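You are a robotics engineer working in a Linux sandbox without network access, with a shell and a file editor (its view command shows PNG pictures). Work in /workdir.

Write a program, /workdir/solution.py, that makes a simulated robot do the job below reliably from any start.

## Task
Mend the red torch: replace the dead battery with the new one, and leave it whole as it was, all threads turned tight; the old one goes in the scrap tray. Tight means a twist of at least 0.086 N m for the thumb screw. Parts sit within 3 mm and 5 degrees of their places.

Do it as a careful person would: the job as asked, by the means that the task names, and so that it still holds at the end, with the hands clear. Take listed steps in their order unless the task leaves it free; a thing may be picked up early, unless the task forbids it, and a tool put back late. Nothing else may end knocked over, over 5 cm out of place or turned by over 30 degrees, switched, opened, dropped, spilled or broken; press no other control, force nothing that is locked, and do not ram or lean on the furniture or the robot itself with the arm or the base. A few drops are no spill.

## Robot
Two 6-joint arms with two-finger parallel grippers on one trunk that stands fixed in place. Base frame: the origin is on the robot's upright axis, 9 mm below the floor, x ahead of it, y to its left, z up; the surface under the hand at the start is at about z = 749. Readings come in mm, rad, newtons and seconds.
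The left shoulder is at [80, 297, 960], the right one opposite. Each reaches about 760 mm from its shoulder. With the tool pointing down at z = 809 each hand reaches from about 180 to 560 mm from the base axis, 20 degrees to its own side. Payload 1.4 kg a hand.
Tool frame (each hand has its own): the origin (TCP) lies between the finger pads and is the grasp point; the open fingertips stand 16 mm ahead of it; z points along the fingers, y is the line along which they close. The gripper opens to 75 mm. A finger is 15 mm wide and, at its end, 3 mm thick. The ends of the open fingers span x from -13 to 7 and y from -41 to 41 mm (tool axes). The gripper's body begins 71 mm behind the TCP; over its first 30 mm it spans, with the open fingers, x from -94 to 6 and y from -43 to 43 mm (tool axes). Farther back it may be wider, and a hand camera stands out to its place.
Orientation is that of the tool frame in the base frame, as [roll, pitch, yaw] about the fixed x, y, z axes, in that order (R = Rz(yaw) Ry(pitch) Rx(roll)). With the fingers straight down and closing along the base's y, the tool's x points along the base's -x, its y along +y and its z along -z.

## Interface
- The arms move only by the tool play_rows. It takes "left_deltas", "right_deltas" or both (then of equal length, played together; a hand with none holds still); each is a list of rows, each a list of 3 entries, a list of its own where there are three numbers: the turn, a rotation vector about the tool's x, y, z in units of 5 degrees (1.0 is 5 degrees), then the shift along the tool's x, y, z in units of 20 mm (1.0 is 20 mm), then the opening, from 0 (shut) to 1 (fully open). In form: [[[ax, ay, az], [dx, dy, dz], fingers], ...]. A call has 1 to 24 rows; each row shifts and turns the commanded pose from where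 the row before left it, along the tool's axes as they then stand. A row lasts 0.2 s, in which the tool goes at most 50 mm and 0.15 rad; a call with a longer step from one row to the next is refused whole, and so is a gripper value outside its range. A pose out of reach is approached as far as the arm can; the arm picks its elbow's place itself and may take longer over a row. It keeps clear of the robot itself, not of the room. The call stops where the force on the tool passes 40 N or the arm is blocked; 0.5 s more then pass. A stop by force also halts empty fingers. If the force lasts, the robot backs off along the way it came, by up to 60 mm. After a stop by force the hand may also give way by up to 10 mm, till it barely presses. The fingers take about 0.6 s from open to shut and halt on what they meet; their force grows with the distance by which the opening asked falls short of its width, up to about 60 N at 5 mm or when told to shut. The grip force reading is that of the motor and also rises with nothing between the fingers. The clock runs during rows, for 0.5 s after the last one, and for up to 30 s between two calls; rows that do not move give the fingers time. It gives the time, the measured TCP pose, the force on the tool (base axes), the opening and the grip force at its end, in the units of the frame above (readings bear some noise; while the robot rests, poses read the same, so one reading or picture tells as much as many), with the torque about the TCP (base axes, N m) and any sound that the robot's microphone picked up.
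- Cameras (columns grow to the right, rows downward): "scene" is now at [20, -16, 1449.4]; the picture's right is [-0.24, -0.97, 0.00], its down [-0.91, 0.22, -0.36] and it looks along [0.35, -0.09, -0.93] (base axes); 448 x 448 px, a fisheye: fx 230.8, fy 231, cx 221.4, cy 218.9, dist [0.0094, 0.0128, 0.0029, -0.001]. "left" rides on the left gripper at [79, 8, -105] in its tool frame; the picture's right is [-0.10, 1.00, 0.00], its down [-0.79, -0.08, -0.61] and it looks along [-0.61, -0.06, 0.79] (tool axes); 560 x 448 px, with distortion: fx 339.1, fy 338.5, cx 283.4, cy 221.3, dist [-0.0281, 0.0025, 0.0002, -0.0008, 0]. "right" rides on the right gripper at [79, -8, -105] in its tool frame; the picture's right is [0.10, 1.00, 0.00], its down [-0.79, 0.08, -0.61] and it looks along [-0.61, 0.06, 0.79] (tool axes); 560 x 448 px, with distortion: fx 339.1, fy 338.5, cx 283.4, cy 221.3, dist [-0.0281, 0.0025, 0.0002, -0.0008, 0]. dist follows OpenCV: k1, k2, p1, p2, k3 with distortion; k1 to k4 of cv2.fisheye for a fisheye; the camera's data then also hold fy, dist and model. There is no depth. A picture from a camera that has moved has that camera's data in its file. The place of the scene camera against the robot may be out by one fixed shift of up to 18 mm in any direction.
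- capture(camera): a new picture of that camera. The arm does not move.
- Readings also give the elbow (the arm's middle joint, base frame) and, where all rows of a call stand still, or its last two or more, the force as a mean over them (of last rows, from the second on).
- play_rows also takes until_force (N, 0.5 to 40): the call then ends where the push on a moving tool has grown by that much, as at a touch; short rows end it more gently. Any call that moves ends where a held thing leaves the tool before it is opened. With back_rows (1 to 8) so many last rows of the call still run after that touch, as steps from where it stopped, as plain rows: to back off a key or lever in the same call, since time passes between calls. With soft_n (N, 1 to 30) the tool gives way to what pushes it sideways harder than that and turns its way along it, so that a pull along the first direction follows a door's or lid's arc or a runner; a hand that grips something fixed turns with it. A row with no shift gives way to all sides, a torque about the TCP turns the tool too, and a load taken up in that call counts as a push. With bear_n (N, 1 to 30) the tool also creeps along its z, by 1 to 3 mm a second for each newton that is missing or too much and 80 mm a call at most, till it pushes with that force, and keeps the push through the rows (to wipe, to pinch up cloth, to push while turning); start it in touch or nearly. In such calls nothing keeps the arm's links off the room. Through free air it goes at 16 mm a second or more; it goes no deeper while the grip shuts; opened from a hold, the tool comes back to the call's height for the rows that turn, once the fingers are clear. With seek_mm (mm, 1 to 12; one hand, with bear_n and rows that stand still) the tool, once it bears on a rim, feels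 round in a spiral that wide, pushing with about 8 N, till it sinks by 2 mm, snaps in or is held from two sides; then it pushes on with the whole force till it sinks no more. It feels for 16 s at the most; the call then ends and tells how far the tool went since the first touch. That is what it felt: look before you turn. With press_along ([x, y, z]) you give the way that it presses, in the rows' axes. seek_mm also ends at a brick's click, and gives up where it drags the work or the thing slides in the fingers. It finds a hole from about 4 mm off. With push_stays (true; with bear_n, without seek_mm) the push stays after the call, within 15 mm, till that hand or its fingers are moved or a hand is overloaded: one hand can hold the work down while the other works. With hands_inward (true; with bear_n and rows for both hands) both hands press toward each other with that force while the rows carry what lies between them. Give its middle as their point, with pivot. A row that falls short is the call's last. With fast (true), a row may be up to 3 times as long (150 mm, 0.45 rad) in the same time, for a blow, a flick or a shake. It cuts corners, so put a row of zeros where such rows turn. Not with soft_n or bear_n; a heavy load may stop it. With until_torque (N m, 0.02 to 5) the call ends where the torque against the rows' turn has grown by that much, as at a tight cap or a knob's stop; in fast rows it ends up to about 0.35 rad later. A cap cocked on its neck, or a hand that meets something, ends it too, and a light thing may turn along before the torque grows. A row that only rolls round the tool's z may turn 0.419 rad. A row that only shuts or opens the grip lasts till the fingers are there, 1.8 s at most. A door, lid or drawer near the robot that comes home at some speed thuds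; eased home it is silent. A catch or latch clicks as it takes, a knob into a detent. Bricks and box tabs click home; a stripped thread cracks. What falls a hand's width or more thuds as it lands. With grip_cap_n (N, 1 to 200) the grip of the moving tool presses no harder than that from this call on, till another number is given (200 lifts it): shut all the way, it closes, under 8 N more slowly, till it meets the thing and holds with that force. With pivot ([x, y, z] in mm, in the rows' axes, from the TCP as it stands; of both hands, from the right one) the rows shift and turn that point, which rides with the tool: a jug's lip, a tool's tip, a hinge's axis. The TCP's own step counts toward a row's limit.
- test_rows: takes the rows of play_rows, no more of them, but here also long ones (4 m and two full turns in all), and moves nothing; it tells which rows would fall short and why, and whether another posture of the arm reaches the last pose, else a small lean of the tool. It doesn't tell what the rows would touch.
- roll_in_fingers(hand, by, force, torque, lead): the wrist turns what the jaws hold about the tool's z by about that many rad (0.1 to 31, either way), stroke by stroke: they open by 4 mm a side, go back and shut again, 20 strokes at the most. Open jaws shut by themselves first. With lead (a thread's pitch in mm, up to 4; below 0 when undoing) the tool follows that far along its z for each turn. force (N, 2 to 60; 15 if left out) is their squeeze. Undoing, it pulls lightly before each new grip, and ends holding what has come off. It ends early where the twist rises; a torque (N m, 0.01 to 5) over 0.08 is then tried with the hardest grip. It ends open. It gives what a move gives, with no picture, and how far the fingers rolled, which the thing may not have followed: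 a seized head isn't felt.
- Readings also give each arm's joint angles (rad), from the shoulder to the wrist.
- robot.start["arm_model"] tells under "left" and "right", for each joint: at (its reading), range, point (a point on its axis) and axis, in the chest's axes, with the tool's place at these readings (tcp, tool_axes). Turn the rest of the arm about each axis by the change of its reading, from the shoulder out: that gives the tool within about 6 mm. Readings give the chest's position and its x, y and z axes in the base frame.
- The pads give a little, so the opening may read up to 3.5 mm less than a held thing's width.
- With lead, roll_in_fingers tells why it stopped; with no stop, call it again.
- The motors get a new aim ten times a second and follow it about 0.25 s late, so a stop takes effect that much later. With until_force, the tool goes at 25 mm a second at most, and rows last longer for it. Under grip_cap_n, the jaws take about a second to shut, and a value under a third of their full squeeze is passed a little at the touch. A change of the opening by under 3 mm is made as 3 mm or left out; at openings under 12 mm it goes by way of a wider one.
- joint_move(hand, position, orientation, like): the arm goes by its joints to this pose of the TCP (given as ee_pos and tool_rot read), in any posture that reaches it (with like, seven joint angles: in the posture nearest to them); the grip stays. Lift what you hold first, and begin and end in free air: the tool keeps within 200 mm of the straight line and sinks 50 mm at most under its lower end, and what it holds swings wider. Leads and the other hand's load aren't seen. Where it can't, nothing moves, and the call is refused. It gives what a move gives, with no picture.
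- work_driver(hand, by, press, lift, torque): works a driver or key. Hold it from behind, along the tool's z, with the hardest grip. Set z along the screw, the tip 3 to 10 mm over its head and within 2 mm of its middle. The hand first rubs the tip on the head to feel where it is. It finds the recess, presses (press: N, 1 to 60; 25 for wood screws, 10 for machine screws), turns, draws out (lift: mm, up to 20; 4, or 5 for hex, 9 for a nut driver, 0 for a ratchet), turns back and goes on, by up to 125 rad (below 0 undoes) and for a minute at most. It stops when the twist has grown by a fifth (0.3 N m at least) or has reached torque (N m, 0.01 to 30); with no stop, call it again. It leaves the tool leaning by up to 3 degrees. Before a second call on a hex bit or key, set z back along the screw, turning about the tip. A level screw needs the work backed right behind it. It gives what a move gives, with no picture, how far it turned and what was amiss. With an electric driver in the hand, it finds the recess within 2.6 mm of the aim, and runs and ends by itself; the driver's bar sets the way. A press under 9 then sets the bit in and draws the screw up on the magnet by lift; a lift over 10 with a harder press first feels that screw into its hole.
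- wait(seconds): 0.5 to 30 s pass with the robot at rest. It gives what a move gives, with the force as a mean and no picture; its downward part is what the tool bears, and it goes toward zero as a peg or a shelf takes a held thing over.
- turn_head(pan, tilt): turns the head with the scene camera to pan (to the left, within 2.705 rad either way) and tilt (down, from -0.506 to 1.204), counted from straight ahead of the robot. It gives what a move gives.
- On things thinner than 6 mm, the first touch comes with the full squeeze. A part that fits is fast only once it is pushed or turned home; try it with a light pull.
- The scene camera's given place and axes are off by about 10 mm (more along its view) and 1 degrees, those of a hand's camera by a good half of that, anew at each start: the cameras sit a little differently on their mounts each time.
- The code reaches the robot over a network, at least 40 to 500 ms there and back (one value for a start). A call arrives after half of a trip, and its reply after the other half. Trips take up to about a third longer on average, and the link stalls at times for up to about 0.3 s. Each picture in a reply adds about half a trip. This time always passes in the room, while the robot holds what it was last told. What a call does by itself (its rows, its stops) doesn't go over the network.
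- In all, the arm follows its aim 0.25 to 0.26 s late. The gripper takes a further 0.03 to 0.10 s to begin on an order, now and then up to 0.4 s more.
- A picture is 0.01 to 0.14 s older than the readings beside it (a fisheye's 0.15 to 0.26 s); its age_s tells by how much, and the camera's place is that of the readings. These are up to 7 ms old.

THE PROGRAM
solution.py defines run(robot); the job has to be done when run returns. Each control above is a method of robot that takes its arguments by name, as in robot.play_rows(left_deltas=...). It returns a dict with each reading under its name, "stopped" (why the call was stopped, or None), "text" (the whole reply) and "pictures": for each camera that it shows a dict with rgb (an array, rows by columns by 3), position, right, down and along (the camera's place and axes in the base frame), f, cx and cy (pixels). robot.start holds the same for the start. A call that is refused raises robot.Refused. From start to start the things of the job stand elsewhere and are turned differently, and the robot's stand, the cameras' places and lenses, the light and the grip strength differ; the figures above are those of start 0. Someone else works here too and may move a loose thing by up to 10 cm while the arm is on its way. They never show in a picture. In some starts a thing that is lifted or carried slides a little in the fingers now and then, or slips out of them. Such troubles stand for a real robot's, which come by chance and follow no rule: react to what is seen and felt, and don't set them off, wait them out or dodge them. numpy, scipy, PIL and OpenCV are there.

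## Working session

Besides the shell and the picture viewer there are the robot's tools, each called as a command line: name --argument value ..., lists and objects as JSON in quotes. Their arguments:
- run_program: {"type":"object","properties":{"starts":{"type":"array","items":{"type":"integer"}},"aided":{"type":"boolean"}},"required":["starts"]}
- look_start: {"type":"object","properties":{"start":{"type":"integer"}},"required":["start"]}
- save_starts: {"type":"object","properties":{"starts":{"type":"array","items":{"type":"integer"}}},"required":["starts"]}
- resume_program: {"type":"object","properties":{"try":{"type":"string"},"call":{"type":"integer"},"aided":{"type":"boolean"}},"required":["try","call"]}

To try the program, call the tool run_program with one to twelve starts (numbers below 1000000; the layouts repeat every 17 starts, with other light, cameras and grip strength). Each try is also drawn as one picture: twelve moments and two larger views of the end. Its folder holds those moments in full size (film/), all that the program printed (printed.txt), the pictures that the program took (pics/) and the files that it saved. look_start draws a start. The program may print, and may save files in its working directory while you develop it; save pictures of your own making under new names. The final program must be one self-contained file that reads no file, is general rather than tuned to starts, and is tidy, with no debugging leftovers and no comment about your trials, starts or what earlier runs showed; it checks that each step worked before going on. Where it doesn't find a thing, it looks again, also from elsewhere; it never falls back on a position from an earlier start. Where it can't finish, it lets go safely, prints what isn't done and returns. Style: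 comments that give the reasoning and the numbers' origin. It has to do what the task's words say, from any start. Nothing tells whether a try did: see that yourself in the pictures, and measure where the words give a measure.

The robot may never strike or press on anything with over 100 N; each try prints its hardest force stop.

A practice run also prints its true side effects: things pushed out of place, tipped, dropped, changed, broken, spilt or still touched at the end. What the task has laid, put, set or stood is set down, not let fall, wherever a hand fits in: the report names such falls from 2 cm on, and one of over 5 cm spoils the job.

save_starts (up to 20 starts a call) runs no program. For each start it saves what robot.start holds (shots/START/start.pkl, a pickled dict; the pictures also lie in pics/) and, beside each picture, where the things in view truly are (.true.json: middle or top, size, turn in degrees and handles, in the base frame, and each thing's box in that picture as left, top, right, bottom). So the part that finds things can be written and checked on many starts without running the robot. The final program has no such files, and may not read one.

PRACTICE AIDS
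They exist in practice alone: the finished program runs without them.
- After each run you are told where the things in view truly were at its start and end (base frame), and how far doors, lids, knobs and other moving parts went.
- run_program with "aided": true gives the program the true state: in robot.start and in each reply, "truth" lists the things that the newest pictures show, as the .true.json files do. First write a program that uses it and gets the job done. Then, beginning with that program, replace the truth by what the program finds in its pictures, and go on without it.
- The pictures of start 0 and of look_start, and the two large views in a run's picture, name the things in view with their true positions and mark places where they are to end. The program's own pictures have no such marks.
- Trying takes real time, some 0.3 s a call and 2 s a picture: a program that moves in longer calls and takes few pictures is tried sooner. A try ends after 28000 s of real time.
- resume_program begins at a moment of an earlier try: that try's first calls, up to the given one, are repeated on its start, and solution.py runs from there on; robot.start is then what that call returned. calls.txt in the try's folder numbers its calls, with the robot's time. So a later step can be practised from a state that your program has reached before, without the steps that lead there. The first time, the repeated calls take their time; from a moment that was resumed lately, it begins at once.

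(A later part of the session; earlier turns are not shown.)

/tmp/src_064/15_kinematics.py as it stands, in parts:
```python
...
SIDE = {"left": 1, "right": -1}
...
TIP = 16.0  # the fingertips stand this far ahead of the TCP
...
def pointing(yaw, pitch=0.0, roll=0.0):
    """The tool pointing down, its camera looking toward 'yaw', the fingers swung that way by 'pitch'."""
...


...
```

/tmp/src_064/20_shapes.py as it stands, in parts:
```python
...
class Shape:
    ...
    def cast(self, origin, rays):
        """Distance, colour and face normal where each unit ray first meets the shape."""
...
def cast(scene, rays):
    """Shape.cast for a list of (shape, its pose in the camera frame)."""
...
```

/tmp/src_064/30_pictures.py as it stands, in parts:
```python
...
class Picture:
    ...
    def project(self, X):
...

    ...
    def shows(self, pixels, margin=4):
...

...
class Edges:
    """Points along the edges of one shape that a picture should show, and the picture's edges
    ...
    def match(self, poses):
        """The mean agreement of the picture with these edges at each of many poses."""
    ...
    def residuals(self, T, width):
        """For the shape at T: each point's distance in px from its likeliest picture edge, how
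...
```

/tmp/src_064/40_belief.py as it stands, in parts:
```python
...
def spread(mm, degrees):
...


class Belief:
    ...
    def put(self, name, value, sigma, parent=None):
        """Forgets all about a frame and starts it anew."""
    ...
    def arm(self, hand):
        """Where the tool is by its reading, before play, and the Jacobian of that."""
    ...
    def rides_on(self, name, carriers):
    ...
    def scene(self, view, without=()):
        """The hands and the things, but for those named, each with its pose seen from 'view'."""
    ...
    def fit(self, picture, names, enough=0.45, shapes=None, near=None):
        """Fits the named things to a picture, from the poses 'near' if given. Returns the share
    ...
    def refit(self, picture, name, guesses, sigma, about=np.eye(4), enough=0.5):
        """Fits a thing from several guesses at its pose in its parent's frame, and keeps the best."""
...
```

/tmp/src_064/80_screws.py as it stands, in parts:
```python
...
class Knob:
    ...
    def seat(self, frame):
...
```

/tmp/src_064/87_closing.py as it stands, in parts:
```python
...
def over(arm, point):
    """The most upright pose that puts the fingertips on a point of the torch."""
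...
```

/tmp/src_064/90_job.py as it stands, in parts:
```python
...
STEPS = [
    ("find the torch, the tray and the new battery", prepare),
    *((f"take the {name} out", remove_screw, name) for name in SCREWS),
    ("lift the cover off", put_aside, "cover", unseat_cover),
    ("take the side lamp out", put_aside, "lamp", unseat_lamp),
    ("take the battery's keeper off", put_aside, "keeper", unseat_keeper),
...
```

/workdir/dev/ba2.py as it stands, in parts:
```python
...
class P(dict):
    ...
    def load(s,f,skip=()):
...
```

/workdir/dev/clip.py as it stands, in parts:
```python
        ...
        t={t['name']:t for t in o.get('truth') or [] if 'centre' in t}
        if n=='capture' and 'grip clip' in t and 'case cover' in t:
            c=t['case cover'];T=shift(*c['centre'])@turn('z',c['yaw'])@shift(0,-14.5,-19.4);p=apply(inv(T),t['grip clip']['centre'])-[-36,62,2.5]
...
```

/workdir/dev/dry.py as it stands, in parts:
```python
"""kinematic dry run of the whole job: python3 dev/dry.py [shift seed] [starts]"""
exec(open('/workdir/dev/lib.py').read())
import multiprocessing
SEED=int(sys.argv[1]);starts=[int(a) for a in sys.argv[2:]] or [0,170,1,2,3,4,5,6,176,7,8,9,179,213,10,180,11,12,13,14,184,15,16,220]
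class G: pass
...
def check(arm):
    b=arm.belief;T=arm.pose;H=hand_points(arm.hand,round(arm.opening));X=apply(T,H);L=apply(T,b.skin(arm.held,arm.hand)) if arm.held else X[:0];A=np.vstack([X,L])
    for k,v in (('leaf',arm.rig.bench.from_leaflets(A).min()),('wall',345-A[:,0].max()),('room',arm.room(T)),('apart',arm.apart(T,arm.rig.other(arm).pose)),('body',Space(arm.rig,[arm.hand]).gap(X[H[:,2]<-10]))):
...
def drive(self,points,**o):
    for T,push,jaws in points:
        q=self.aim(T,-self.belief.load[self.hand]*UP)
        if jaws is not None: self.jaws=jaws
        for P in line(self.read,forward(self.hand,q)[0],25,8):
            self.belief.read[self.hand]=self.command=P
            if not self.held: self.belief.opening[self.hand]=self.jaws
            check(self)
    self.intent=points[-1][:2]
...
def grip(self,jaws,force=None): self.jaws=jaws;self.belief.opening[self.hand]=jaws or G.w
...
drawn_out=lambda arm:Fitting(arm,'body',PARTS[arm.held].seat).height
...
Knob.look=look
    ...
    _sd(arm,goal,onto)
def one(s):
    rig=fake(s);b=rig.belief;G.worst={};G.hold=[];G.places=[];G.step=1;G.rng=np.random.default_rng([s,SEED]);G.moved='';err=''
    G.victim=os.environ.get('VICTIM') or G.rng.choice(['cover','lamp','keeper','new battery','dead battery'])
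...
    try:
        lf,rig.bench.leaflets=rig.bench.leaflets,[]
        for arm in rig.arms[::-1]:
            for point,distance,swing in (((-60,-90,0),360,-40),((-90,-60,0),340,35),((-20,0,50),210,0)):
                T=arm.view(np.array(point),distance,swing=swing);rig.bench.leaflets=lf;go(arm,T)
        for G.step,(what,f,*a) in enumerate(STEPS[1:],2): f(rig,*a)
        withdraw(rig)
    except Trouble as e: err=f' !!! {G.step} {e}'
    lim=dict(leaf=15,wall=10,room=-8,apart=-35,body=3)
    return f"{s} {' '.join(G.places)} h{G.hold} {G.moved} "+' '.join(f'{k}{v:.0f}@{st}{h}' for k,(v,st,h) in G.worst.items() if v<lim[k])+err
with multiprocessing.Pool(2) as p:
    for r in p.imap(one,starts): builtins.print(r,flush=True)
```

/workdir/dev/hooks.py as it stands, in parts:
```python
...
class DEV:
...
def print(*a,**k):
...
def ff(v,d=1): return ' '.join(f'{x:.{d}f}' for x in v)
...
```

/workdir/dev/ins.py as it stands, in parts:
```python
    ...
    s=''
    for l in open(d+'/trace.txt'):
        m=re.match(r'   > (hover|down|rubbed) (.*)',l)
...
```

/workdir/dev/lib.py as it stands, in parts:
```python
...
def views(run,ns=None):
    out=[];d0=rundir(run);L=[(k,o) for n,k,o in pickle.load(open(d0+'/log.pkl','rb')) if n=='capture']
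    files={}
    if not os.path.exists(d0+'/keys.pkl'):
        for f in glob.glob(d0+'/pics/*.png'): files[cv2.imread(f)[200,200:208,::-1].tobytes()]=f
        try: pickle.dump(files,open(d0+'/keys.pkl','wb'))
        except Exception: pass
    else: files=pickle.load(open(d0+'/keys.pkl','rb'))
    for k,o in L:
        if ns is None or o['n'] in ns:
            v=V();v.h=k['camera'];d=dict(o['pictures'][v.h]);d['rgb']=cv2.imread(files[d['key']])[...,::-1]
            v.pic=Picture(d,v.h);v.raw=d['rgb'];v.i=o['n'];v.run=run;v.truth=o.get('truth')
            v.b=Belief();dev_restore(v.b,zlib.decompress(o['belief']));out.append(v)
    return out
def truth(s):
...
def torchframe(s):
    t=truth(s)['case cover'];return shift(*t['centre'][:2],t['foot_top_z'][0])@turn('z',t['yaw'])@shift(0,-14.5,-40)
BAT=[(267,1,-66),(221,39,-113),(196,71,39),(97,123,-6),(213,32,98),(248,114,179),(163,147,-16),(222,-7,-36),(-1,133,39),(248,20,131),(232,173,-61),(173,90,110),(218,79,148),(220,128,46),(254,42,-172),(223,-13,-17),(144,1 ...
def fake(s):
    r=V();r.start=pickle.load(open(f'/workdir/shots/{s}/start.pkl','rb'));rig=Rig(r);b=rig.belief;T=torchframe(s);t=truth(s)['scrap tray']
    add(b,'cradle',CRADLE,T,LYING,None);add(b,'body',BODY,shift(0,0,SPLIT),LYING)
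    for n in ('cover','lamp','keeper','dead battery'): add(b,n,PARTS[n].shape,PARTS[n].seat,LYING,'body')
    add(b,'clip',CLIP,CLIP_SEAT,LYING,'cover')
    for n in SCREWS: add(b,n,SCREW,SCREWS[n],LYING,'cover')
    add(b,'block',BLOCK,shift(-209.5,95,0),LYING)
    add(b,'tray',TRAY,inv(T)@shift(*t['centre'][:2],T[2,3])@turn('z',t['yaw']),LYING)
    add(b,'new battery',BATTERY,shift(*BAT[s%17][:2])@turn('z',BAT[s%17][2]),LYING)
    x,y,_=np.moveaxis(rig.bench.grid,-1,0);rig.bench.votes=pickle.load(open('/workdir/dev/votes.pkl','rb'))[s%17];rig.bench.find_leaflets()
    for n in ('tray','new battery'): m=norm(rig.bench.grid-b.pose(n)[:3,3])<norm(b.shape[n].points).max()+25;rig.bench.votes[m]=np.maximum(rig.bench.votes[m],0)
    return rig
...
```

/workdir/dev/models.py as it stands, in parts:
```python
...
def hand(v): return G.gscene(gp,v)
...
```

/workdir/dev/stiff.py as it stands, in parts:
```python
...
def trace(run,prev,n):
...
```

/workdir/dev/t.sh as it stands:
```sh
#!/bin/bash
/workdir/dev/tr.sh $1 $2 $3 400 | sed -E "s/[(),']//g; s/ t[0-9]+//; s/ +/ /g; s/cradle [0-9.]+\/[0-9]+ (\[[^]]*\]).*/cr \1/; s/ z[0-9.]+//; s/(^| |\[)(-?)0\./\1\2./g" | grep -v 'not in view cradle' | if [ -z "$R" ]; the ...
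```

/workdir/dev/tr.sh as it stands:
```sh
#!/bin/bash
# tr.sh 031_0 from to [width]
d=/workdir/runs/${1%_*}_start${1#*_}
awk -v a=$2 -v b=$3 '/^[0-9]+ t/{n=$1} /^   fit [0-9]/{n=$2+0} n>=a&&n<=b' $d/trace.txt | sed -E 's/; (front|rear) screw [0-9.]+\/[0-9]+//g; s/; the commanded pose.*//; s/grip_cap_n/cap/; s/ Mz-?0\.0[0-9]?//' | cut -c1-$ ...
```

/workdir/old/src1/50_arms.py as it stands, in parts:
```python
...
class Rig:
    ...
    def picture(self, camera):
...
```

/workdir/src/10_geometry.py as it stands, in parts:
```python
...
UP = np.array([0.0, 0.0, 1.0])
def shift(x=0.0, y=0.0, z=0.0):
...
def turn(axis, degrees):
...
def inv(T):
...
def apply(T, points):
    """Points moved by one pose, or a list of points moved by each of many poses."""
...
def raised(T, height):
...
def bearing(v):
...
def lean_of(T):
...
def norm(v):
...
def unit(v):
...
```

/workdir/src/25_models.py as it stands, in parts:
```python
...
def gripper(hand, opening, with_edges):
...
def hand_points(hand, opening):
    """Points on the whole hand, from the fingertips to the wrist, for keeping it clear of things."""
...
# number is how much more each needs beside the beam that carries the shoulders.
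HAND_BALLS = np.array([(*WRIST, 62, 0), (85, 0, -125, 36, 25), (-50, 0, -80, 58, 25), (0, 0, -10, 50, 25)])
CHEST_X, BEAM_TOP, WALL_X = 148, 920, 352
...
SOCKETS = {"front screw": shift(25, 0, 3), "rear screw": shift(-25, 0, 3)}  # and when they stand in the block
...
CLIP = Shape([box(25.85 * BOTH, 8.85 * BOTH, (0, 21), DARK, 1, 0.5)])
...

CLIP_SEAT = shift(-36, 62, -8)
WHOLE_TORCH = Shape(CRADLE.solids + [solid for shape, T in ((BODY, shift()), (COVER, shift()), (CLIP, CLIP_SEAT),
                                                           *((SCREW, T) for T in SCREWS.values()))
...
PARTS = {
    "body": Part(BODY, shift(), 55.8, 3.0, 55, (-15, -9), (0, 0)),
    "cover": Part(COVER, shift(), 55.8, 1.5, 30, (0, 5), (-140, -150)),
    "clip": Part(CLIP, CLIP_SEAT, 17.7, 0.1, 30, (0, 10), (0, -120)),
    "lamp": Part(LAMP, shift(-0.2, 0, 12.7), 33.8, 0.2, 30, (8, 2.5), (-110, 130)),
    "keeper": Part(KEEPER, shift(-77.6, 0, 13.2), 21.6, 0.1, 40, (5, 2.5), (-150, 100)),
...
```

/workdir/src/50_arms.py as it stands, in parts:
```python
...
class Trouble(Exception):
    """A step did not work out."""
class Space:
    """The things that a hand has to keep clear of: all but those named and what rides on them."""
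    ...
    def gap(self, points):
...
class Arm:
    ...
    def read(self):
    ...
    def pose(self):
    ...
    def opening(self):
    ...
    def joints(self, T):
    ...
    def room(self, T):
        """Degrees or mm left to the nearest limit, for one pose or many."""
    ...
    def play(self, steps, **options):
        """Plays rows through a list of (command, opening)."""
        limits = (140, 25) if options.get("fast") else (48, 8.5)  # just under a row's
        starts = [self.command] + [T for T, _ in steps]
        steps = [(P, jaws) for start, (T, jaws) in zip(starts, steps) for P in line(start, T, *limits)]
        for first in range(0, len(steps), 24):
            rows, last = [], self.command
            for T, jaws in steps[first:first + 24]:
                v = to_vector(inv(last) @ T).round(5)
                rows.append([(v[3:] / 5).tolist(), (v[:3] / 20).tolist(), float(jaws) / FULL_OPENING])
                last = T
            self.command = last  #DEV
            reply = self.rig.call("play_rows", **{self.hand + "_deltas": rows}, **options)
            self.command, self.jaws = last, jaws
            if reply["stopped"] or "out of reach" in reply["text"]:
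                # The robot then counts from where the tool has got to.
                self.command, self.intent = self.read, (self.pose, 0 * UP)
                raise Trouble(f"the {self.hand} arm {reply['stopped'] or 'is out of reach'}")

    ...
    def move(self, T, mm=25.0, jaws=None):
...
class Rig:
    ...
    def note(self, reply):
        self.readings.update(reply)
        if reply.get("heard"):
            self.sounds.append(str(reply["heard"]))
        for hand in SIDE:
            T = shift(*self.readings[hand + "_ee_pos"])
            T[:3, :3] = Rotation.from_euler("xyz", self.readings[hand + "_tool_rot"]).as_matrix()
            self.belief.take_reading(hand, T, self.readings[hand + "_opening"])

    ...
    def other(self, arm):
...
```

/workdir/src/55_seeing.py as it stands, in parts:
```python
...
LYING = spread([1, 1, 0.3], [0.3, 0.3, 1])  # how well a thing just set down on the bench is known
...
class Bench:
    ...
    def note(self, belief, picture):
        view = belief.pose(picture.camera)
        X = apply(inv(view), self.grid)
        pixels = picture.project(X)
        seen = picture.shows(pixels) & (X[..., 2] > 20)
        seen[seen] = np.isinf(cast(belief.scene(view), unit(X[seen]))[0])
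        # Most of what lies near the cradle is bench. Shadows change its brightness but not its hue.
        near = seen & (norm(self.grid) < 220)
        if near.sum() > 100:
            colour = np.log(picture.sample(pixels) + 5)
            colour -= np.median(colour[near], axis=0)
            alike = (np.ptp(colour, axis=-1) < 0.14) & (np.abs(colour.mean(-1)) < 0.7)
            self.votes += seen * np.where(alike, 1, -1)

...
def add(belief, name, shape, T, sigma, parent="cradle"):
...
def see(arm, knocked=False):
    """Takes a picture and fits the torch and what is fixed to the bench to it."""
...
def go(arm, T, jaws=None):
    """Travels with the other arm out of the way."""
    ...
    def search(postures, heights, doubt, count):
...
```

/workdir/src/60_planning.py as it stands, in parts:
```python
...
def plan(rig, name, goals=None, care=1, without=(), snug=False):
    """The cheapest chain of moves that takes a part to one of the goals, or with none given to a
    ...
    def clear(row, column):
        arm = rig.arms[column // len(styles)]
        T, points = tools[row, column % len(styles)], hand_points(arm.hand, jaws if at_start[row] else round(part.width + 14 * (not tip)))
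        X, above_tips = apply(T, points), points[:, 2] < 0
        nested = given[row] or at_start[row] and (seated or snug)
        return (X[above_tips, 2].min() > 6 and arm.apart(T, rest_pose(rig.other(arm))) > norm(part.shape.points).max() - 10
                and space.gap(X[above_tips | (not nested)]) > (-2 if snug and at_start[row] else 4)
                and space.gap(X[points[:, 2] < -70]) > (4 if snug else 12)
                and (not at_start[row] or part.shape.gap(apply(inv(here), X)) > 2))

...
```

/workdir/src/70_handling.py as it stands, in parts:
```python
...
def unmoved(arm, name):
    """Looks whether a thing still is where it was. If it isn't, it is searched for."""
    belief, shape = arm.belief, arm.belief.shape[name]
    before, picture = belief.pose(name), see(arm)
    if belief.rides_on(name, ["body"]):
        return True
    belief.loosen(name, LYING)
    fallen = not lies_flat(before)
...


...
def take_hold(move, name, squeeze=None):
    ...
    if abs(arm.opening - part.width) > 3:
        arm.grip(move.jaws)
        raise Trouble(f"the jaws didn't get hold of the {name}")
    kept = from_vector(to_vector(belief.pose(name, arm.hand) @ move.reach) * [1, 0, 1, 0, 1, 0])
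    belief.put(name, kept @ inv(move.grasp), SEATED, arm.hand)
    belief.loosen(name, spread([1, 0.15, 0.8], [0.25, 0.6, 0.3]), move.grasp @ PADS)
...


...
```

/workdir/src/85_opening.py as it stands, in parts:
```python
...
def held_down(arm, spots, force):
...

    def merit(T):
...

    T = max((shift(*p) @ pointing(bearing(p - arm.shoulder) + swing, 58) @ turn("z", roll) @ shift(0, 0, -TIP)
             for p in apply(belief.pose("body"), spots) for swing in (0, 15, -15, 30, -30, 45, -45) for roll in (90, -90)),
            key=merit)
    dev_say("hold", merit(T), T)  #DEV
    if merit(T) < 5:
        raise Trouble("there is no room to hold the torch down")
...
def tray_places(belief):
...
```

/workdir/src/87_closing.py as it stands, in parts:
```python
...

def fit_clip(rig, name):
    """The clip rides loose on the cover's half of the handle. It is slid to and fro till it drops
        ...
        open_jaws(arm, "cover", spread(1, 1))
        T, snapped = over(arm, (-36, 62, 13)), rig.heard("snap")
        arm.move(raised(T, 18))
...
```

View /tmp/w.png

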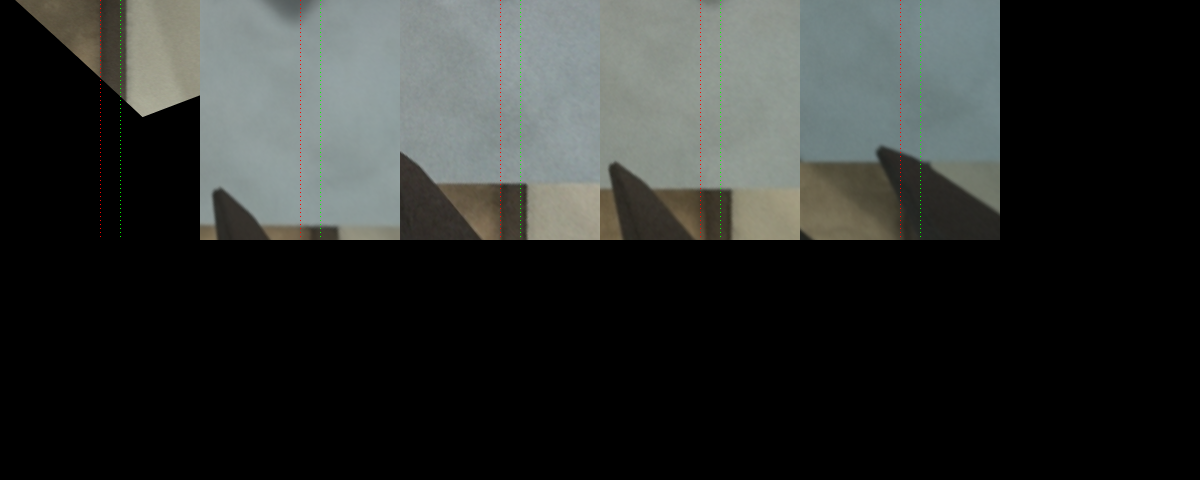

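```bash
cd /workdir && cat > /tmp/e.py <<'E'
from dev.ed import *
sub('/workdir/dev/lib.py','''t=truth(s)['scrap tray']''','''s0=[k for k in (s,s%17,170+s%17,204+s%17) if 'scrap tray' in truth(k)][0];t=truth(s0)['scrap tray'];T0=torchframe(s0)''')
sub('/workdir/dev/lib.py','''inv(T)@shift(*t['centre'][:2],T[2,3])@turn('z',t['yaw']),LYING)''','''inv(T0)@shift(*t['centre'][:2],T0[2,3])@turn('z',t['yaw']),LYING)''')
sub('/workdir/dev/dry.py','''def look(self): self.screw=self.belief.pose(self.name)''','''def look(self): self.belief.value[self.name]=self.seat(self.belief.parent[self.name]);self.screw=self.belief.pose(self.name)''')
sub('/workdir/dev/dry.py','345-A','370-A')
sub('60','''                and space.gap(X[points[:, 2] < -70]) > (4 if snug else 12)
''','''                and space.gap(X[points[:, 2] < -70]) > (4 if snug else 12) and X[:, 0].max() < WALL_X + 10 * snug
''')
E
PYTHONPATH=. python3 /tmp/e.py; cat > /tmp/h.py <<'E'
exec(open('/workdir/dev/lib.py').read())
# poses really reached, close to the chest: per ball x, z
rows=[]
for d in sorted(glob.glob('/workdir/runs/0[56]*_*')):
    try: L=pickle.load(open(d+'/log.pkl','rb'))
    except Exception: continue
    for n,k,o in L:
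        if n!='play_rows': continue
        for h in SIDE:
            if h+'_deltas' in k:
                T=shift(*o[h+'_ee_pos']);T[:3,:3]=Rotation.from_euler('xyz',o[h+'_tool_rot']).as_matrix();B=apply(T,HAND_BALLS[:,:3])
                txt=str(o.get('stopped'))+' '+o['text'][:0]
                bad=('blocked' in txt or 'itself' in o['text'] or 'out of reach' in o['text'])
                rows.append((d[14:],o['n'],h,B,bad,o['text']))
B=np.array([r[3] for r in rows]);bad=np.array([r[4] for r in rows])
for k,name in enumerate(('wrist','camera','gripper','fingers')):
    print(name,' '.join(f'{z}:{(B[m,k,0].min()-HAND_BALLS[k,3]):.0f}' for z in range(760,1100,30) if (m:=~bad&(B[:,k,2]>=z)&(B[:,k,2]<z+30)&(abs(B[:,k,1])<380)).any()))
for r in rows:
    if r[4] and (r[3][:,0]-HAND_BALLS[:,3]).min()<190: print(r[:3],ff(r[3][:,0]-HAND_BALLS[:,3],0),'z',ff(r[3][:,2],0),'y',round(r[3][0,1]),r[5][:90].replace('\n',' '))
E
python3 /tmp/h.py; dev/t.sh 058_5 1 400 | grep -A3 '> hold' | head -5;  V=1 OMP_NUM_THREADS=1 python3 dev/dry.py 0 5 | grep -A4 '^hold'
```

```text
wrist 820:260 850:268 880:167 910:168 940:119 970:124 1000:169 1030:191 1060:-40 1090:36
camera 760:180 790:181 820:181 850:153 880:153 910:155 940:106 970:131 1000:-7 1030:51 1060:86 1090:131
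gripper 790:324 820:197 850:193 880:157 910:156 940:198 970:-39 1000:167 1030:100 1060:148
fingers 760:185 790:185 820:205 850:181 880:217 910:-30 940:165 970:150 1000:252 1030:395
('058_start11', 29, 'right') 240 148 265 236 z 1153 1091 1069 992 y -360 clock: 64.7 left_ee_pos: [389.7, -91.4, 901.5] left_tool_rot: [3.126, 0.397, 2.267] left_w
('058_start11', 36, 'right') 213 120 233 201 z 1151 1093 1066 990 y -377 clock: 81.4 left_ee_pos: [197.7, -195.1, 903.2] left_tool_rot: [3.117, 0.389, 1.848] left_
('058_start11', 41, 'left') -16 10 -10 -0 z 1076 987 1000 916 y -166 clock: 93.9 left_ee_pos: [50.1, -192.2, 906.5] left_tool_rot: [3.117, 0.414, 1.578] left_w
('058_start3', 29, 'right') 216 144 244 225 z 1163 1090 1081 1001 y -448 clock: 63.8 left_ee_pos: [406.3, -53.0, 908.5] left_tool_rot: [3.136, 0.358, 2.358] left_w
('058_start3', 40, 'right') 214 142 240 222 z 1164 1092 1082 1002 y -451 clock: 87.7 left_ee_pos: [406.9, -49.6, 912.3] left_tool_rot: [3.136, 0.37, 2.365] left_wr
('058_start5', 27, 'right') 243 153 270 243 z 1161 1097 1077 1000 y -353 clock: 53.3 left_ee_pos: [375.1, -15.8, 916.1] left_tool_rot: [-3.114, 0.169, 2.374] left_
('058_start5', 34, 'right') 224 139 253 230 z 1158 1089 1075 996 y -374 clock: 69.4 left_ee_pos: [209.8, -117.7, 916.4] left_tool_rot: [-3.114, 0.176, 1.941] left
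('058_start5', 41, 'right') 185 111 211 190 z 1160 1095 1077 999 y -419 clock: 85.4 left_ee_pos: [18.9, -143.8, 912.6] left_tool_rot: [-3.119, 0.18, 1.506] left_w
('063_start0', 185, 'left') 37 86 99 152 z 1087 1010 1028 961 y 288 clock: 317.1 left_ee_pos: [208.5, 286.3, 953.7] left_tool_rot: [2.428, 0.382, 1.614] left_
('063_start0', 188, 'left') 102 50 147 147 z 1122 1026 1048 963 y 272 clock: 322.2 left_ee_pos: [201.4, 260.8, 954.4] left_tool_rot: [3.074, 0.478, 2.552] left_
('063_start14', 314, 'left') 199 153 218 205 z 960 851 904 824 y 248 clock: 575.2 left_ee_pos: [256.3, 344.2, 817.2] left_tool_rot: [2.66, 0.673, -2.45] left_w
('063_start14', 317, 'left') 206 106 220 181 z 1005 955 934 869 y 263 clock: 580.0 left_ee_pos: [231.8, 349.2, 860.7] left_tool_rot: [2.573, 0.119, -3.042] left
('063_start3', 290, 'left') 172 264 161 187 z 968 931 883 816 y 236 clock: 416.6 left_ee_pos: [235.7, 294.1, 806.0] left_tool_rot: [-2.956, -0.031, 0.989] lef
('063_start3', 293, 'left') 170 266 158 185 z 972 934 887 820 y 238 clock: 420.4 left_ee_pos: [234.0, 294.7, 809.7] left_tool_rot: [-2.949, -0.021, 0.939] lef
('063_start3', 296, 'left') 170 268 158 186 z 972 934 887 820 y 236 clock: 424.0 left_ee_pos: [234.3, 293.4, 809.8] left_tool_rot: [-2.944, -0.019, 0.927] lef
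('063_start3', 299, 'left') 171 267 159 186 z 972 934 887 819 y 238 clock: 427.5 left_ee_pos: [234.9, 294.8, 809.4] left_tool_rot: [-2.946, -0.019, 0.937] lef
hold -3.246047516320294 [[ -0.95  -0.17  -0.27  26.27]
 [ -0.31   0.5    0.8  -10.88]
 [ -0.     0.85  -0.53  62.38]
 [  0.     0.     0.     1.  ]]
```

```bash
cd /workdir && cat > /tmp/hd.py <<'E'
exec(open('/workdir/dev/lib.py').read())
def dev_say(*a): pass
for s in (5,8,9,180,184,176):
    rig=fake(s);b=rig.belief
    for h in SIDE: b.value[h+' sag']*=0;b.value[h+' trim']*=0
    for n in ('cover','lamp','keeper'): b.put(n,shift(-300,-300),LYING,'cradle')
    m=plan(rig,'dead battery',tray_places(b))[0];other=m.arm;arm=rig.other(other);b.read[other.hand]=b.value['cradle']@b.pose('dead battery')@m.grasp;b.opening[other.hand]=44
    space, points = Space(rig, []), hand_points(arm.hand, 0);other_hand = gripper(other.hand, round(other.opening), False);R=[]
    for p in apply(b.pose('body'),[(22, 2, 14), (-91, -5, 14)]):
        for swing,pitch,roll in itertools.product(range(-60,61,15),(40,49,58),(90,-90)):
            T=shift(*p) @ pointing(bearing(p - arm.shoulder) + swing, pitch) @ turn("z", roll) @ shift(0, 0, -TIP);X=apply(T,points)
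            v=[arm.room(T),min(other_hand.gap(apply(inv(raised(other.pose, h)), X)) for h in (-15, 0, 20, 40)),3 * space.gap(X[points[:, 2] < -10])]
            B=apply(b.value['cradle']@T,HAND_BALLS[:,:3])
            R.append((min(v),pitch,f"{p[0]:.0f} sw{swing} p{pitch} r{roll} [{ff(v,0)}] x {ff(B[:,0]-HAND_BALLS[:,3],0)} z {ff(B[:,2],0)} q {ff(arm.joints(T)[0],0)}"))
    for pitch in (40,49,58): print(s,arm.hand,max(r for r in R if r[1]==pitch)[2])
E
python3 /tmp/hd.py
```

```text
5 right -91 sw0 p40 r-90 [10 -5 43] x 161 314 183 256 z 930 898 863 810 q 70 49 90 1 93 -86
5 right -91 sw0 p49 r-90 [4 9 43] x 152 308 178 254 z 910 882 853 807 q 70 48 100 -17 94 -86
5 right 22 sw15 p58 r90 [42 -3 18] x 326 245 362 346 z 887 865 841 804 q 43 51 103 -30 68 76
8 right -91 sw0 p40 r-90 [3 -6 43] x 152 305 176 249 z 932 900 865 812 q 69 41 105 -6 94 -85
8 right -91 sw0 p49 r-90 [-5 5 42] x 143 298 171 248 z 912 884 855 809 q 69 41 114 -24 95 -86
8 right 22 sw15 p58 r90 [32 -3 12] x 308 231 347 334 z 889 867 843 806 q 39 45 118 -38 67 75
9 right -91 sw-15 p40 r-90 [2 9 43] x 150 286 189 264 z 925 893 858 805 q 70 44 102 -3 106 -71
9 right -91 sw0 p49 r-90 [9 0 39] x 157 310 188 266 z 905 877 848 802 q 66 41 117 -27 95 -86
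9 right -91 sw0 p58 r-90 [0 11 35] x 148 303 184 265 z 882 860 836 799 q 67 45 123 -45 96 -86
180 right -91 sw0 p40 r-90 [3 -4 43] x 154 308 176 248 z 931 899 864 811 q 71 48 92 0 93 -86
180 right -91 sw0 p49 r-90 [-3 10 43] x 145 301 171 247 z 911 883 854 808 q 71 47 102 -18 94 -86
180 right 22 sw15 p58 r90 [42 -3 20] x 321 239 357 339 z 888 866 842 805 q 43 51 104 -30 68 76
184 right -91 sw0 p40 r-90 [15 -2 43] x 163 314 189 262 z 925 893 858 805 q 67 41 108 -8 94 -85
184 right -91 sw0 p49 r-90 [5 12 44] x 153 307 183 261 z 905 877 848 802 q 67 42 116 -27 95 -86
184 right -91 sw15 p58 r-90 [20 -1 35] x 178 337 194 265 z 882 860 836 799 q 61 44 124 -46 78 -98
176 right -91 sw-15 p40 r-90 [4 16 43] x 152 288 192 267 z 928 896 861 808 q 69 43 101 -2 106 -71
176 right -91 sw0 p49 r-90 [11 5 42] x 159 312 191 269 z 908 880 851 805 q 66 41 117 -26 95 -86
176 right -91 sw0 p58 r-90 [3 18 35] x 151 306 186 268 z 885 863 839 802 q 66 44 123 -45 96 -86
```

```bash
cd /workdir && cat > /tmp/e.py <<'E'
from dev.ed import *
sub('85','''    T = max((shift(*p) @ pointing(bearing(p - arm.shoulder) + swing, 58) @ turn("z", roll) @ shift(0, 0, -TIP)
             for p in apply(belief.pose("body"), spots) for swing in (0, 15, -15, 30, -30, 45, -45) for roll in (90, -90)),
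            key=merit)
''','''    # The hand lies low and on its side, so that it passes under the other one.
    ways = itertools.product((58, 50, 43), (90, 110, 70), apply(belief.pose("body"), spots),
                             sorted(range(-48, 49, 8), key=abs), (1, -1))
    T = max((shift(*p) @ pointing(bearing(p - arm.shoulder) + swing, lean) @ turn("z", side * roll) @ shift(0, 0, -TIP)
             for lean, roll, p, swing, side in ways), key=merit)
''')
sub('85','if merit(T) < 5:','if merit(T) < 2:')
sub('25','(85, 0, -125, 36, 25)','(85, 0, -125, 36, 18)')
E
PYTHONPATH=. python3 /tmp/e.py; time OMP_NUM_THREADS=1 python3 dev/dry.py 0 | sed 's/ apart-[0-9]*@7.//'
```

```text
0 cL-2,-15 lL-10,13 kL-34,13 nR-20,-7 h[15, 15]  room-15@1r
170 cL-2,-15 lL-10,13 kL-30,17 nR-20,-7 h[15, 15]  wall4@8r room-10@1r
1 cL-4,-15 lL-4,15 kL-12,9 nR-20,-1 h[15, 15]  wall2@8r room-31@7r
2 cL-18,-7 lL-30,17 kL-10,-9 dL-2,-17 nR-2,-17 h[15, 15] 
3 cL-4,-15 lL-10,15 kL-20,3 h[15, 15]  wall3@1r
4 cL-18,-9 lL-6,-11 kL-24,17 dL2,-13 nR4,-13 h[15, 15] 
5 cL4,-15 lL-30,17 kL-18,3 nL22,-17 h[15, 15]  room-47@1l body-1@7r
6 cL-6,-15 lL-10,15 kL-30,11 dL-20,-1 nL-20,-1 h[15, 15] 
176 cL-4,-15 lL-10,15 kL6,-9 h[15, 15]  room-36@1l
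7 cL-2,-15 lL-12,13 kL-20,3 h[15, 15]  room-17@1r
8 cL8,-15 lL-12,15 kL-8,-9 dL12,11 h[8, 15]  wall1@8r room-56@1l body-1@7r
9 cL-34,13 lL-4,-9 kL-6,13 dL4,-15 nR4,-15 h[13, 15]  leaf11@14l room-43@1r body-0@7r
179 cL-34,13 lL-20,1 kL-14,-9 dL2,-15 nR2,-15 h[15, 15]  leaf10@14l wall9@1r room-19@1l body1@7r
213 cL-34,13 lL-10,-11 kL-20,3 dL2,-13 nR2,-15 h[15, 15]  leaf13@14l body1@7r
10 cL-18,-9 lL-32,5 kL-18,3 dL0,-11 nR0,-11 h[15, 15]  leaf12@8r body2@7r
180 cL-2,-15 lL16,9 kL8,-9 nL22,-1 h[9, 15]  room-54@1l
11 cL-16,-9 lL-10,15 kL-2,-9 dL4,-17 nR4,-15 h[15, 15]  wall5@1r body1@7r
12 cL-20,-7 lL-10,15 kL-8,-9 dL2,-15 nL2,-13 h[15, 15] 
13 cL-4,-15 lL-10,15 kL-24,17 dL-18,-1 nL-18,-1 h[15, 15] 
14 cL-4,-15 lL-22,1 kL-22,17 nL-34,13 h[15, 15]  body3@7r
184 cL-4,-15 lL-28,17 kL6,-9 h[15, 15]  wall5@9r room-41@1l
15 cL-20,-11 lL-32,17 kL-20,3 dL2,-15 nR-2,-13 h[15, 15] 
16 cL-2,-15 lL-10,13 kL0,13 h[15, 15]  leaf7@8l
220 cL-2,-15 lL-28,3 kL-34,9 dL-20,-7 nR-20,-5 h[15, 15]  body2@7r
real	6m29.153s
user	12m11.625s
sys	0m13.899s
```

```bash
cd /workdir && cat > /tmp/e.py <<'E'
from dev.ed import *
sub('/workdir/dev/dry.py','''        if v<G.worst.get(k,(1e9,))[0]: G.worst[k]=(v,G.step,arm.hand[0])''','''        if G.step==1 and k in('room','wall') or G.step in(7,12) and k=='apart': continue
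        if v<G.worst.get(k,(1e9,))[0]: G.worst[k]=(v,G.step,arm.hand[0]+'/'+[f.name for f in traceback.extract_stack() if f.name not in('check','drive','<lambda>','move','press','settle')][-1][:8])''')
sub('/workdir/dev/dry.py','''    return f"{s} {' '.join(G.places)} h{G.hold} {G.moved} "+''','''    if SEED: lim=dict(leaf=8,wall=0,room=-20,apart=-35,body=-2)
    if SEED and not err and all(v>=lim[k] for k,(v,_,_) in G.worst.items()): return
    return (f"{s} {G.moved} " if SEED else f"{s} {' '.join(G.places)} h{G.hold} ")+''')
sub('/workdir/dev/dry.py','builtins.print(r,flush=True)','r and builtins.print(r,flush=True)')
sub('/workdir/dev/dry.py','''in enumerate(STEPS[1:],2): f(rig,*a)''','''in enumerate(STEPS[1:11 if SEED else None],2):
            if SEED and G.step<4: b.put(a[0],SOCKETS[a[0]],LYING,'block')
            else: f(rig,*a)''')
sub('/workdir/dev/dry.py','def one(s):','if SEED: held_down=lambda *a:contextlib.nullcontext()\ndef one(s):')
sub('70','''    if belief.rides_on(name, ["body"]):
        return True
''','''    view = belief.pose(picture.camera)
    X = apply(inv(view) @ before, shape.skin)
    shown = picture.shows(picture.project(X)) & (cast(belief.scene(view, [name]), unit(X))[0] > norm(X))
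    if belief.rides_on(name, ["body"]) or shown.mean() < 0.2:
        return True
''')
sub('70','''    """Looks whether a thing still is where it was. If it isn't, it is searched for."""''','''    """Looks whether a loose thing still is where it was, unless that is hidden from here. If it
    isn't, it is searched for."""''')
E
PYTHONPATH=. python3 /tmp/e.py; OMP_NUM_THREADS=1 python3 dev/dry.py 0 1 5 9 16; cat > /tmp/vis.py <<'E'
exec(open('/workdir/dev/lib.py').read())
import re
# share of a loose thing that is predicted to show, in the pictures in which it was checked
out={}
for d in sorted(glob.glob('/workdir/runs/06[34]_*')):
    run=d.split('/')[-1].replace('start','');F={}
    for l in open(d+'/trace.txt'):
        m=re.match(r'\s+fit (\d+)[lr] ([\d.]+)( NO)? z[\d.]+ (tray|new battery|dead battery|cover|lamp|keeper) [\d.]+/(\d+)',l)
        if m: F.setdefault(int(m[1]),[]).append((m[4],float(m[2]),int(m[5])))
    for v in views(run,F):
        for name,share,n in F[v.i]:
            b=v.b
            if b.parent.get(name)!='cradle': continue
            view=b.pose(v.pic.camera);X=apply(inv(view)@b.pose(name),b.shape[name].skin)
            sh=(v.pic.shows(v.pic.project(X))&(cast(b.scene(view,[name]),unit(X))[0]>norm(X))).mean()
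            out.setdefault(name,[]).append((round(float(sh),2),share,n))
for k,v in out.items(): print(k,len(v),sorted(v)[:7])
E
python3 /tmp/vis.py
```

```text
1 cL-4,-15 lL-4,15 kL-12,9 nR-20,-1 h[15, 15] wall2@8r/travel room-31@7r/travel
5 cL4,-15 lL-30,17 kL-18,3 nL22,-17 h[15, 15] body-1@7r/held_dow
9 cL-34,13 lL-4,-9 kL-6,13 dL4,-15 nR4,-15 h[13, 15] leaf11@14l/grip body-0@7r/held_dow room-16@7r/held_dow
16 cL-2,-15 lL-10,13 kL0,13 h[15, 15] leaf7@8l/reach_fo
cover 36 [(0.7, 0.82, 342), (0.71, 0.9, 316), (0.71, 0.95, 299), (0.71, 0.97, 364), (0.71, 0.97, 376), (0.71, 0.98, 331), (0.71, 0.99, 363)]
lamp 41 [(1.0, 0.04, 188), (1.0, 0.06, 201), (1.0, 0.44, 187), (1.0, 0.8, 223), (1.0, 0.83, 200), (1.0, 0.84, 211), (1.0, 0.85, 174)]
keeper 38 [(1.0, 0.02, 111), (1.0, 0.62, 76), (1.0, 0.77, 113), (1.0, 0.78, 126), (1.0, 0.8, 113), (1.0, 0.82, 108), (1.0, 0.83, 116)]
tray 13 [(0.31, 1.0, 126), (0.31, 1.0, 135), (0.35, 0.95, 121), (0.36, 1.0, 124), (0.4, 0.99, 142), (0.43, 0.97, 144), (0.46, 0.99, 164)]
dead battery 38 [(0.51, 0.88, 129), (0.53, 0.94, 182), (0.53, 0.96, 180), (0.54, 0.9, 190), (0.55, 0.83, 169), (0.55, 0.84, 150), (0.57, 0.83, 156)]
new battery 113 [(0.29, 0.39, 43), (0.35, 0.39, 64), (0.36, 0.34, 64), (0.36, 0.45, 70), (0.36, 0.66, 65), (0.39, 0.47, 73), (0.4, 0.37, 79)]
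```

```bash
cd /workdir && cat > /tmp/e.py <<'E'
from dev.ed import *
sub('70','''or shown.mean() < 0.2:''','''or name in PARTS and shown.mean() < 0.45:''')
sub('70','''        arm.grip(move.jaws)
        raise Trouble(f"the jaws''','''        arm.grip(move.jaws)
        if belief.parent[name] == "cradle":
            arm.rig.lost.add(name)
        raise Trouble(f"the jaws''')
sub('/workdir/dev/dry.py','''def drive(self''','''    if os.environ.get('B'):
        for n,sh in b.shape.items():
            if not b.rides_on(n,[arm.hand]) and (g:=sh.gap(apply(inv(b.pose(n)),X[H[:,2]<-10])))<3: builtins.print(G.step,arm.hand,n,round(g,1),ff(T[:3,3],0),ff(b.pose(n)[:3,3],0))
        if G.step>1 and arm.room(T)<-14: builtins.print(G.step,arm.hand,'room',ff(T[:3,3],0),'q',ff(arm.joints(T)[0],0),round(arm.joints(T)[1]),ff(apply(b.value['cradle']@T,HAND_BALLS[:,:3])[:,0]-HAND_BALLS[:,3],0))
def drive(self''')
E
PYTHONPATH=. python3 /tmp/e.py; B=1 OMP_NUM_THREADS=1 python3 dev/dry.py 0 1 5 9 
```

```text
1 cL-4,-15 lL-4,15 kL-12,9 nR-20,-1 h[15, 15] wall2@8r/travel room-31@7r/travel
5 cL4,-15 lL-30,17 kL-18,3 nL22,-17 h[15, 15] body-1@7r/held_dow
9 cL-34,13 lL-4,-9 kL-6,13 dL4,-15 nR4,-15 h[13, 15] leaf11@14l/grip body-0@7r/held_dow room-16@7r/held_dow
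7 right room -92 -83 143 q 74 44 91 0 130 -56 106 127 236 194 276
7 right room -113 -75 139 q 76 48 86 0 131 -58 95 117 230 184 267
7 right room -113 -75 139 q 76 48 86 0 131 -58 95 117 230 184 267
7 right room -108 -60 124 q 75 51 84 -1 130 -59 88 130 244 198 281
7 right room -108 -60 123 q 75 51 84 -2 130 -59 88 130 244 198 281
7 right room -113 -75 139 q 76 48 86 0 131 -58 95 117 230 184 267
7 right room -92 -83 143 q 74 44 91 0 130 -56 106 127 236 194 276
7 right dead battery -0.5 -88 -16 69 -34 -0 68
7 right dead battery -0.5 -88 -16 72 -34 -0 68
7 right dead battery -0.5 -88 -16 75 -34 -0 68
7 right dead battery -0.5 -88 -16 78 -34 -0 68
7 right room -78 -62 157 q 70 22 113 4 102 -57 176 132 251 169 235
7 right room -78 -62 157 q 70 22 113 4 102 -57 176 132 251 169 235
7 right dead battery -0.2 -89 -16 69 -34 0 68
7 right dead battery -0.2 -89 -16 72 -34 0 68
7 right dead battery -0.2 -89 -16 75 -34 0 68
7 right dead battery -0.2 -89 -16 78 -34 0 68
7 right room -78 -62 157 q 70 22 113 4 102 -57 176 132 251 169 235
```

```bash
cd /workdir && cat > /tmp/e.py <<'E'
from dev.ed import *
sub('85','''    other_hand = gripper(other.hand, round(other.opening), False)
''','''    space.things += [(belief.shape[other.held], inv(raised(belief.pose(other.held), h))) for h in (25, 50)]
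    other_hand = gripper(other.hand, round(other.opening), False)
''')
sub('87','''def fit_clip(rig, name):''','''def on_handle(arm):
    """Finds the clip, which slides along the cover's handle while it is loose."""
    go(arm, raised(over(arm, CLIP_TOP), 45), 50)
    guesses = [shift(x, 0, z) @ CLIP_SEAT for x in range(-30, 31, 6) for z in (0, 7)]
    return arm.belief.refit(see(arm), "clip", guesses, spread([3, 1, 2.5], [4, 2.5, 1.5]))


def fit_clip(rig, name):''')
sub('25','''CLIP_SEAT = shift(-36, 62, -8)
''','''CLIP_SEAT, CLIP_TOP = shift(-36, 62, -8), (-36, 62, 13)
''')
sub('87','over(arm, (-36, 62, 13))','over(arm, CLIP_TOP)')
E
PYTHONPATH=. python3 /tmp/e.py; cat > /tmp/cl.py <<'E'
exec(open('/workdir/dev/lib.py').read())
import re,multiprocessing
DEV.verbose=False
def one(d):
    run=d.split('/')[-1].replace('start','');ns=[];arm=0;out=[]
    for l in open(d+'/trace.txt'):
        if 'plan clip' in l: arm=1
        m=re.match(r'\s+fit (\d+)l',l)
        if m and arm: ns.append(int(m[1]));arm=0
    for v in views(run,ns[:2]):
        b=v.b;b.fit(v.pic,['cradle','block','body','cover','clip'])
        t={t['name']:t for t in v.truth if 'centre' in t};c=t['case cover'];T=shift(*c['centre'])@turn('z',c['yaw'])@shift(0,-14.5,-19.4);p=apply(inv(T),t['grip clip']['centre'])-[-36,62,2.5]
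        guesses = [shift(x, 0, z) @ CLIP_SEAT for x in range(-30, 31, 6) for z in (0, 7)]
        ok=b.refit(v.pic,'clip',guesses,spread([3, 1, 2.5], [4, 2.5, 1.5]));sh=b.fit(v.pic,['clip'],9)
        out.append(f"{run}:{v.i} true {ff(p,0)} t{t['grip clip']['tilt']} fit {sh:.2f} {ff(apply(b.value['clip'],10.5*UP)-[-36,62,2.5],0)} t{lean_of(b.value['clip']):.0f}")
    return ' | '.join(out)
with multiprocessing.Pool(2) as p: print('\n'.join(filter(None,p.map(one,sorted(glob.glob('/workdir/runs/06[34]_*')+glob.glob('/workdir/runs/05[89]_*'))))))
E
OMP_NUM_THREADS=1 python3 /tmp/cl.py
```

```text
063_0:456 true 3 -0 3 t3 fit 0.72 -5 0 14 t1
063_1:409 true -0 0 2 t0 fit 0.43 -25 -2 3 t12
063_10:556 true 1 -1 2 t0 fit 0.65 -1 -0 2 t1
063_11:414 true 1 1 2 t0 fit 0.89 -0 0 2 t0
063_13:410 true 3 1 3 t3 fit 0.72 2 -0 4 t1
063_14:429 true 0 1 2 t0 fit 0.56 15 -1 -3 t7
064_110:388 true 0 -0 2 t0 fit 0.53 -9 0 15 t2
064_114:475 true 6 -1 3 t5 fit 0.89 6 -0 2 t3
064_117:473 true 8 -0 3 t5 fit 0.82 9 -0 2 t4 | 064_117:528 true 25 -0 4 t3 fit 0.74 23 -0 5 t1
064_118:426 true 0 -0 2 t0 fit 0.94 -0 -0 3 t1 | 064_118:442 true -1 -0 2 t0 fit 0.48 -0 -0 3 t1
```

```bash
cd /workdir && cat > /tmp/cl2.py <<'E'
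exec(open('/workdir/dev/lib.py').read())
DEV.verbose=False;ims=[]
for run,n,p in (('063_0',456,(3,0,3)),('063_1',409,(0,0,2)),('063_14',429,(0,1,2)),('064_110',388,(0,0,2)),('063_10',556,(1,-1,2)),('064_117',473,(8,0,3))):
    v=views(run,[n])[0];b=v.b;b.fit(v.pic,['cradle','block','body','cover']);b.value['clip']=shift(*p)@CLIP_SEAT
    view=b.pose(v.pic.camera);T=inv(view)@b.pose('clip');E=Edges(v.pic,CLIP,T,b.scene(view)).search(4);r,t,_=E.residuals(T,2.)
    c=v.pic.project(apply(T,10*UP)).astype(int);x0,y0=c-70;s=3
    im=cv2.resize((255*(v.raw[y0:y0+140,x0:x0+140,::-1]/255.)**.7).astype(np.uint8),None,fx=s,fy=s,interpolation=cv2.INTER_CUBIC)
    for a,m,c in zip((E.pixels-[x0,y0]+.5)*s-.5,r,t): cv2.circle(im,tuple(np.rint(a).astype(int)),2,(0,255,0) if abs(m)<1.2 and c>.12 else (255,128,0),-1)
    ims.append(im[::-1,::-1])
cv2.imwrite('/tmp/c.png',np.vstack([np.hstack(ims[:3]),np.hstack(ims[3:])]))
E
python3 /tmp/cl2.py
```

```text
(no output)
```

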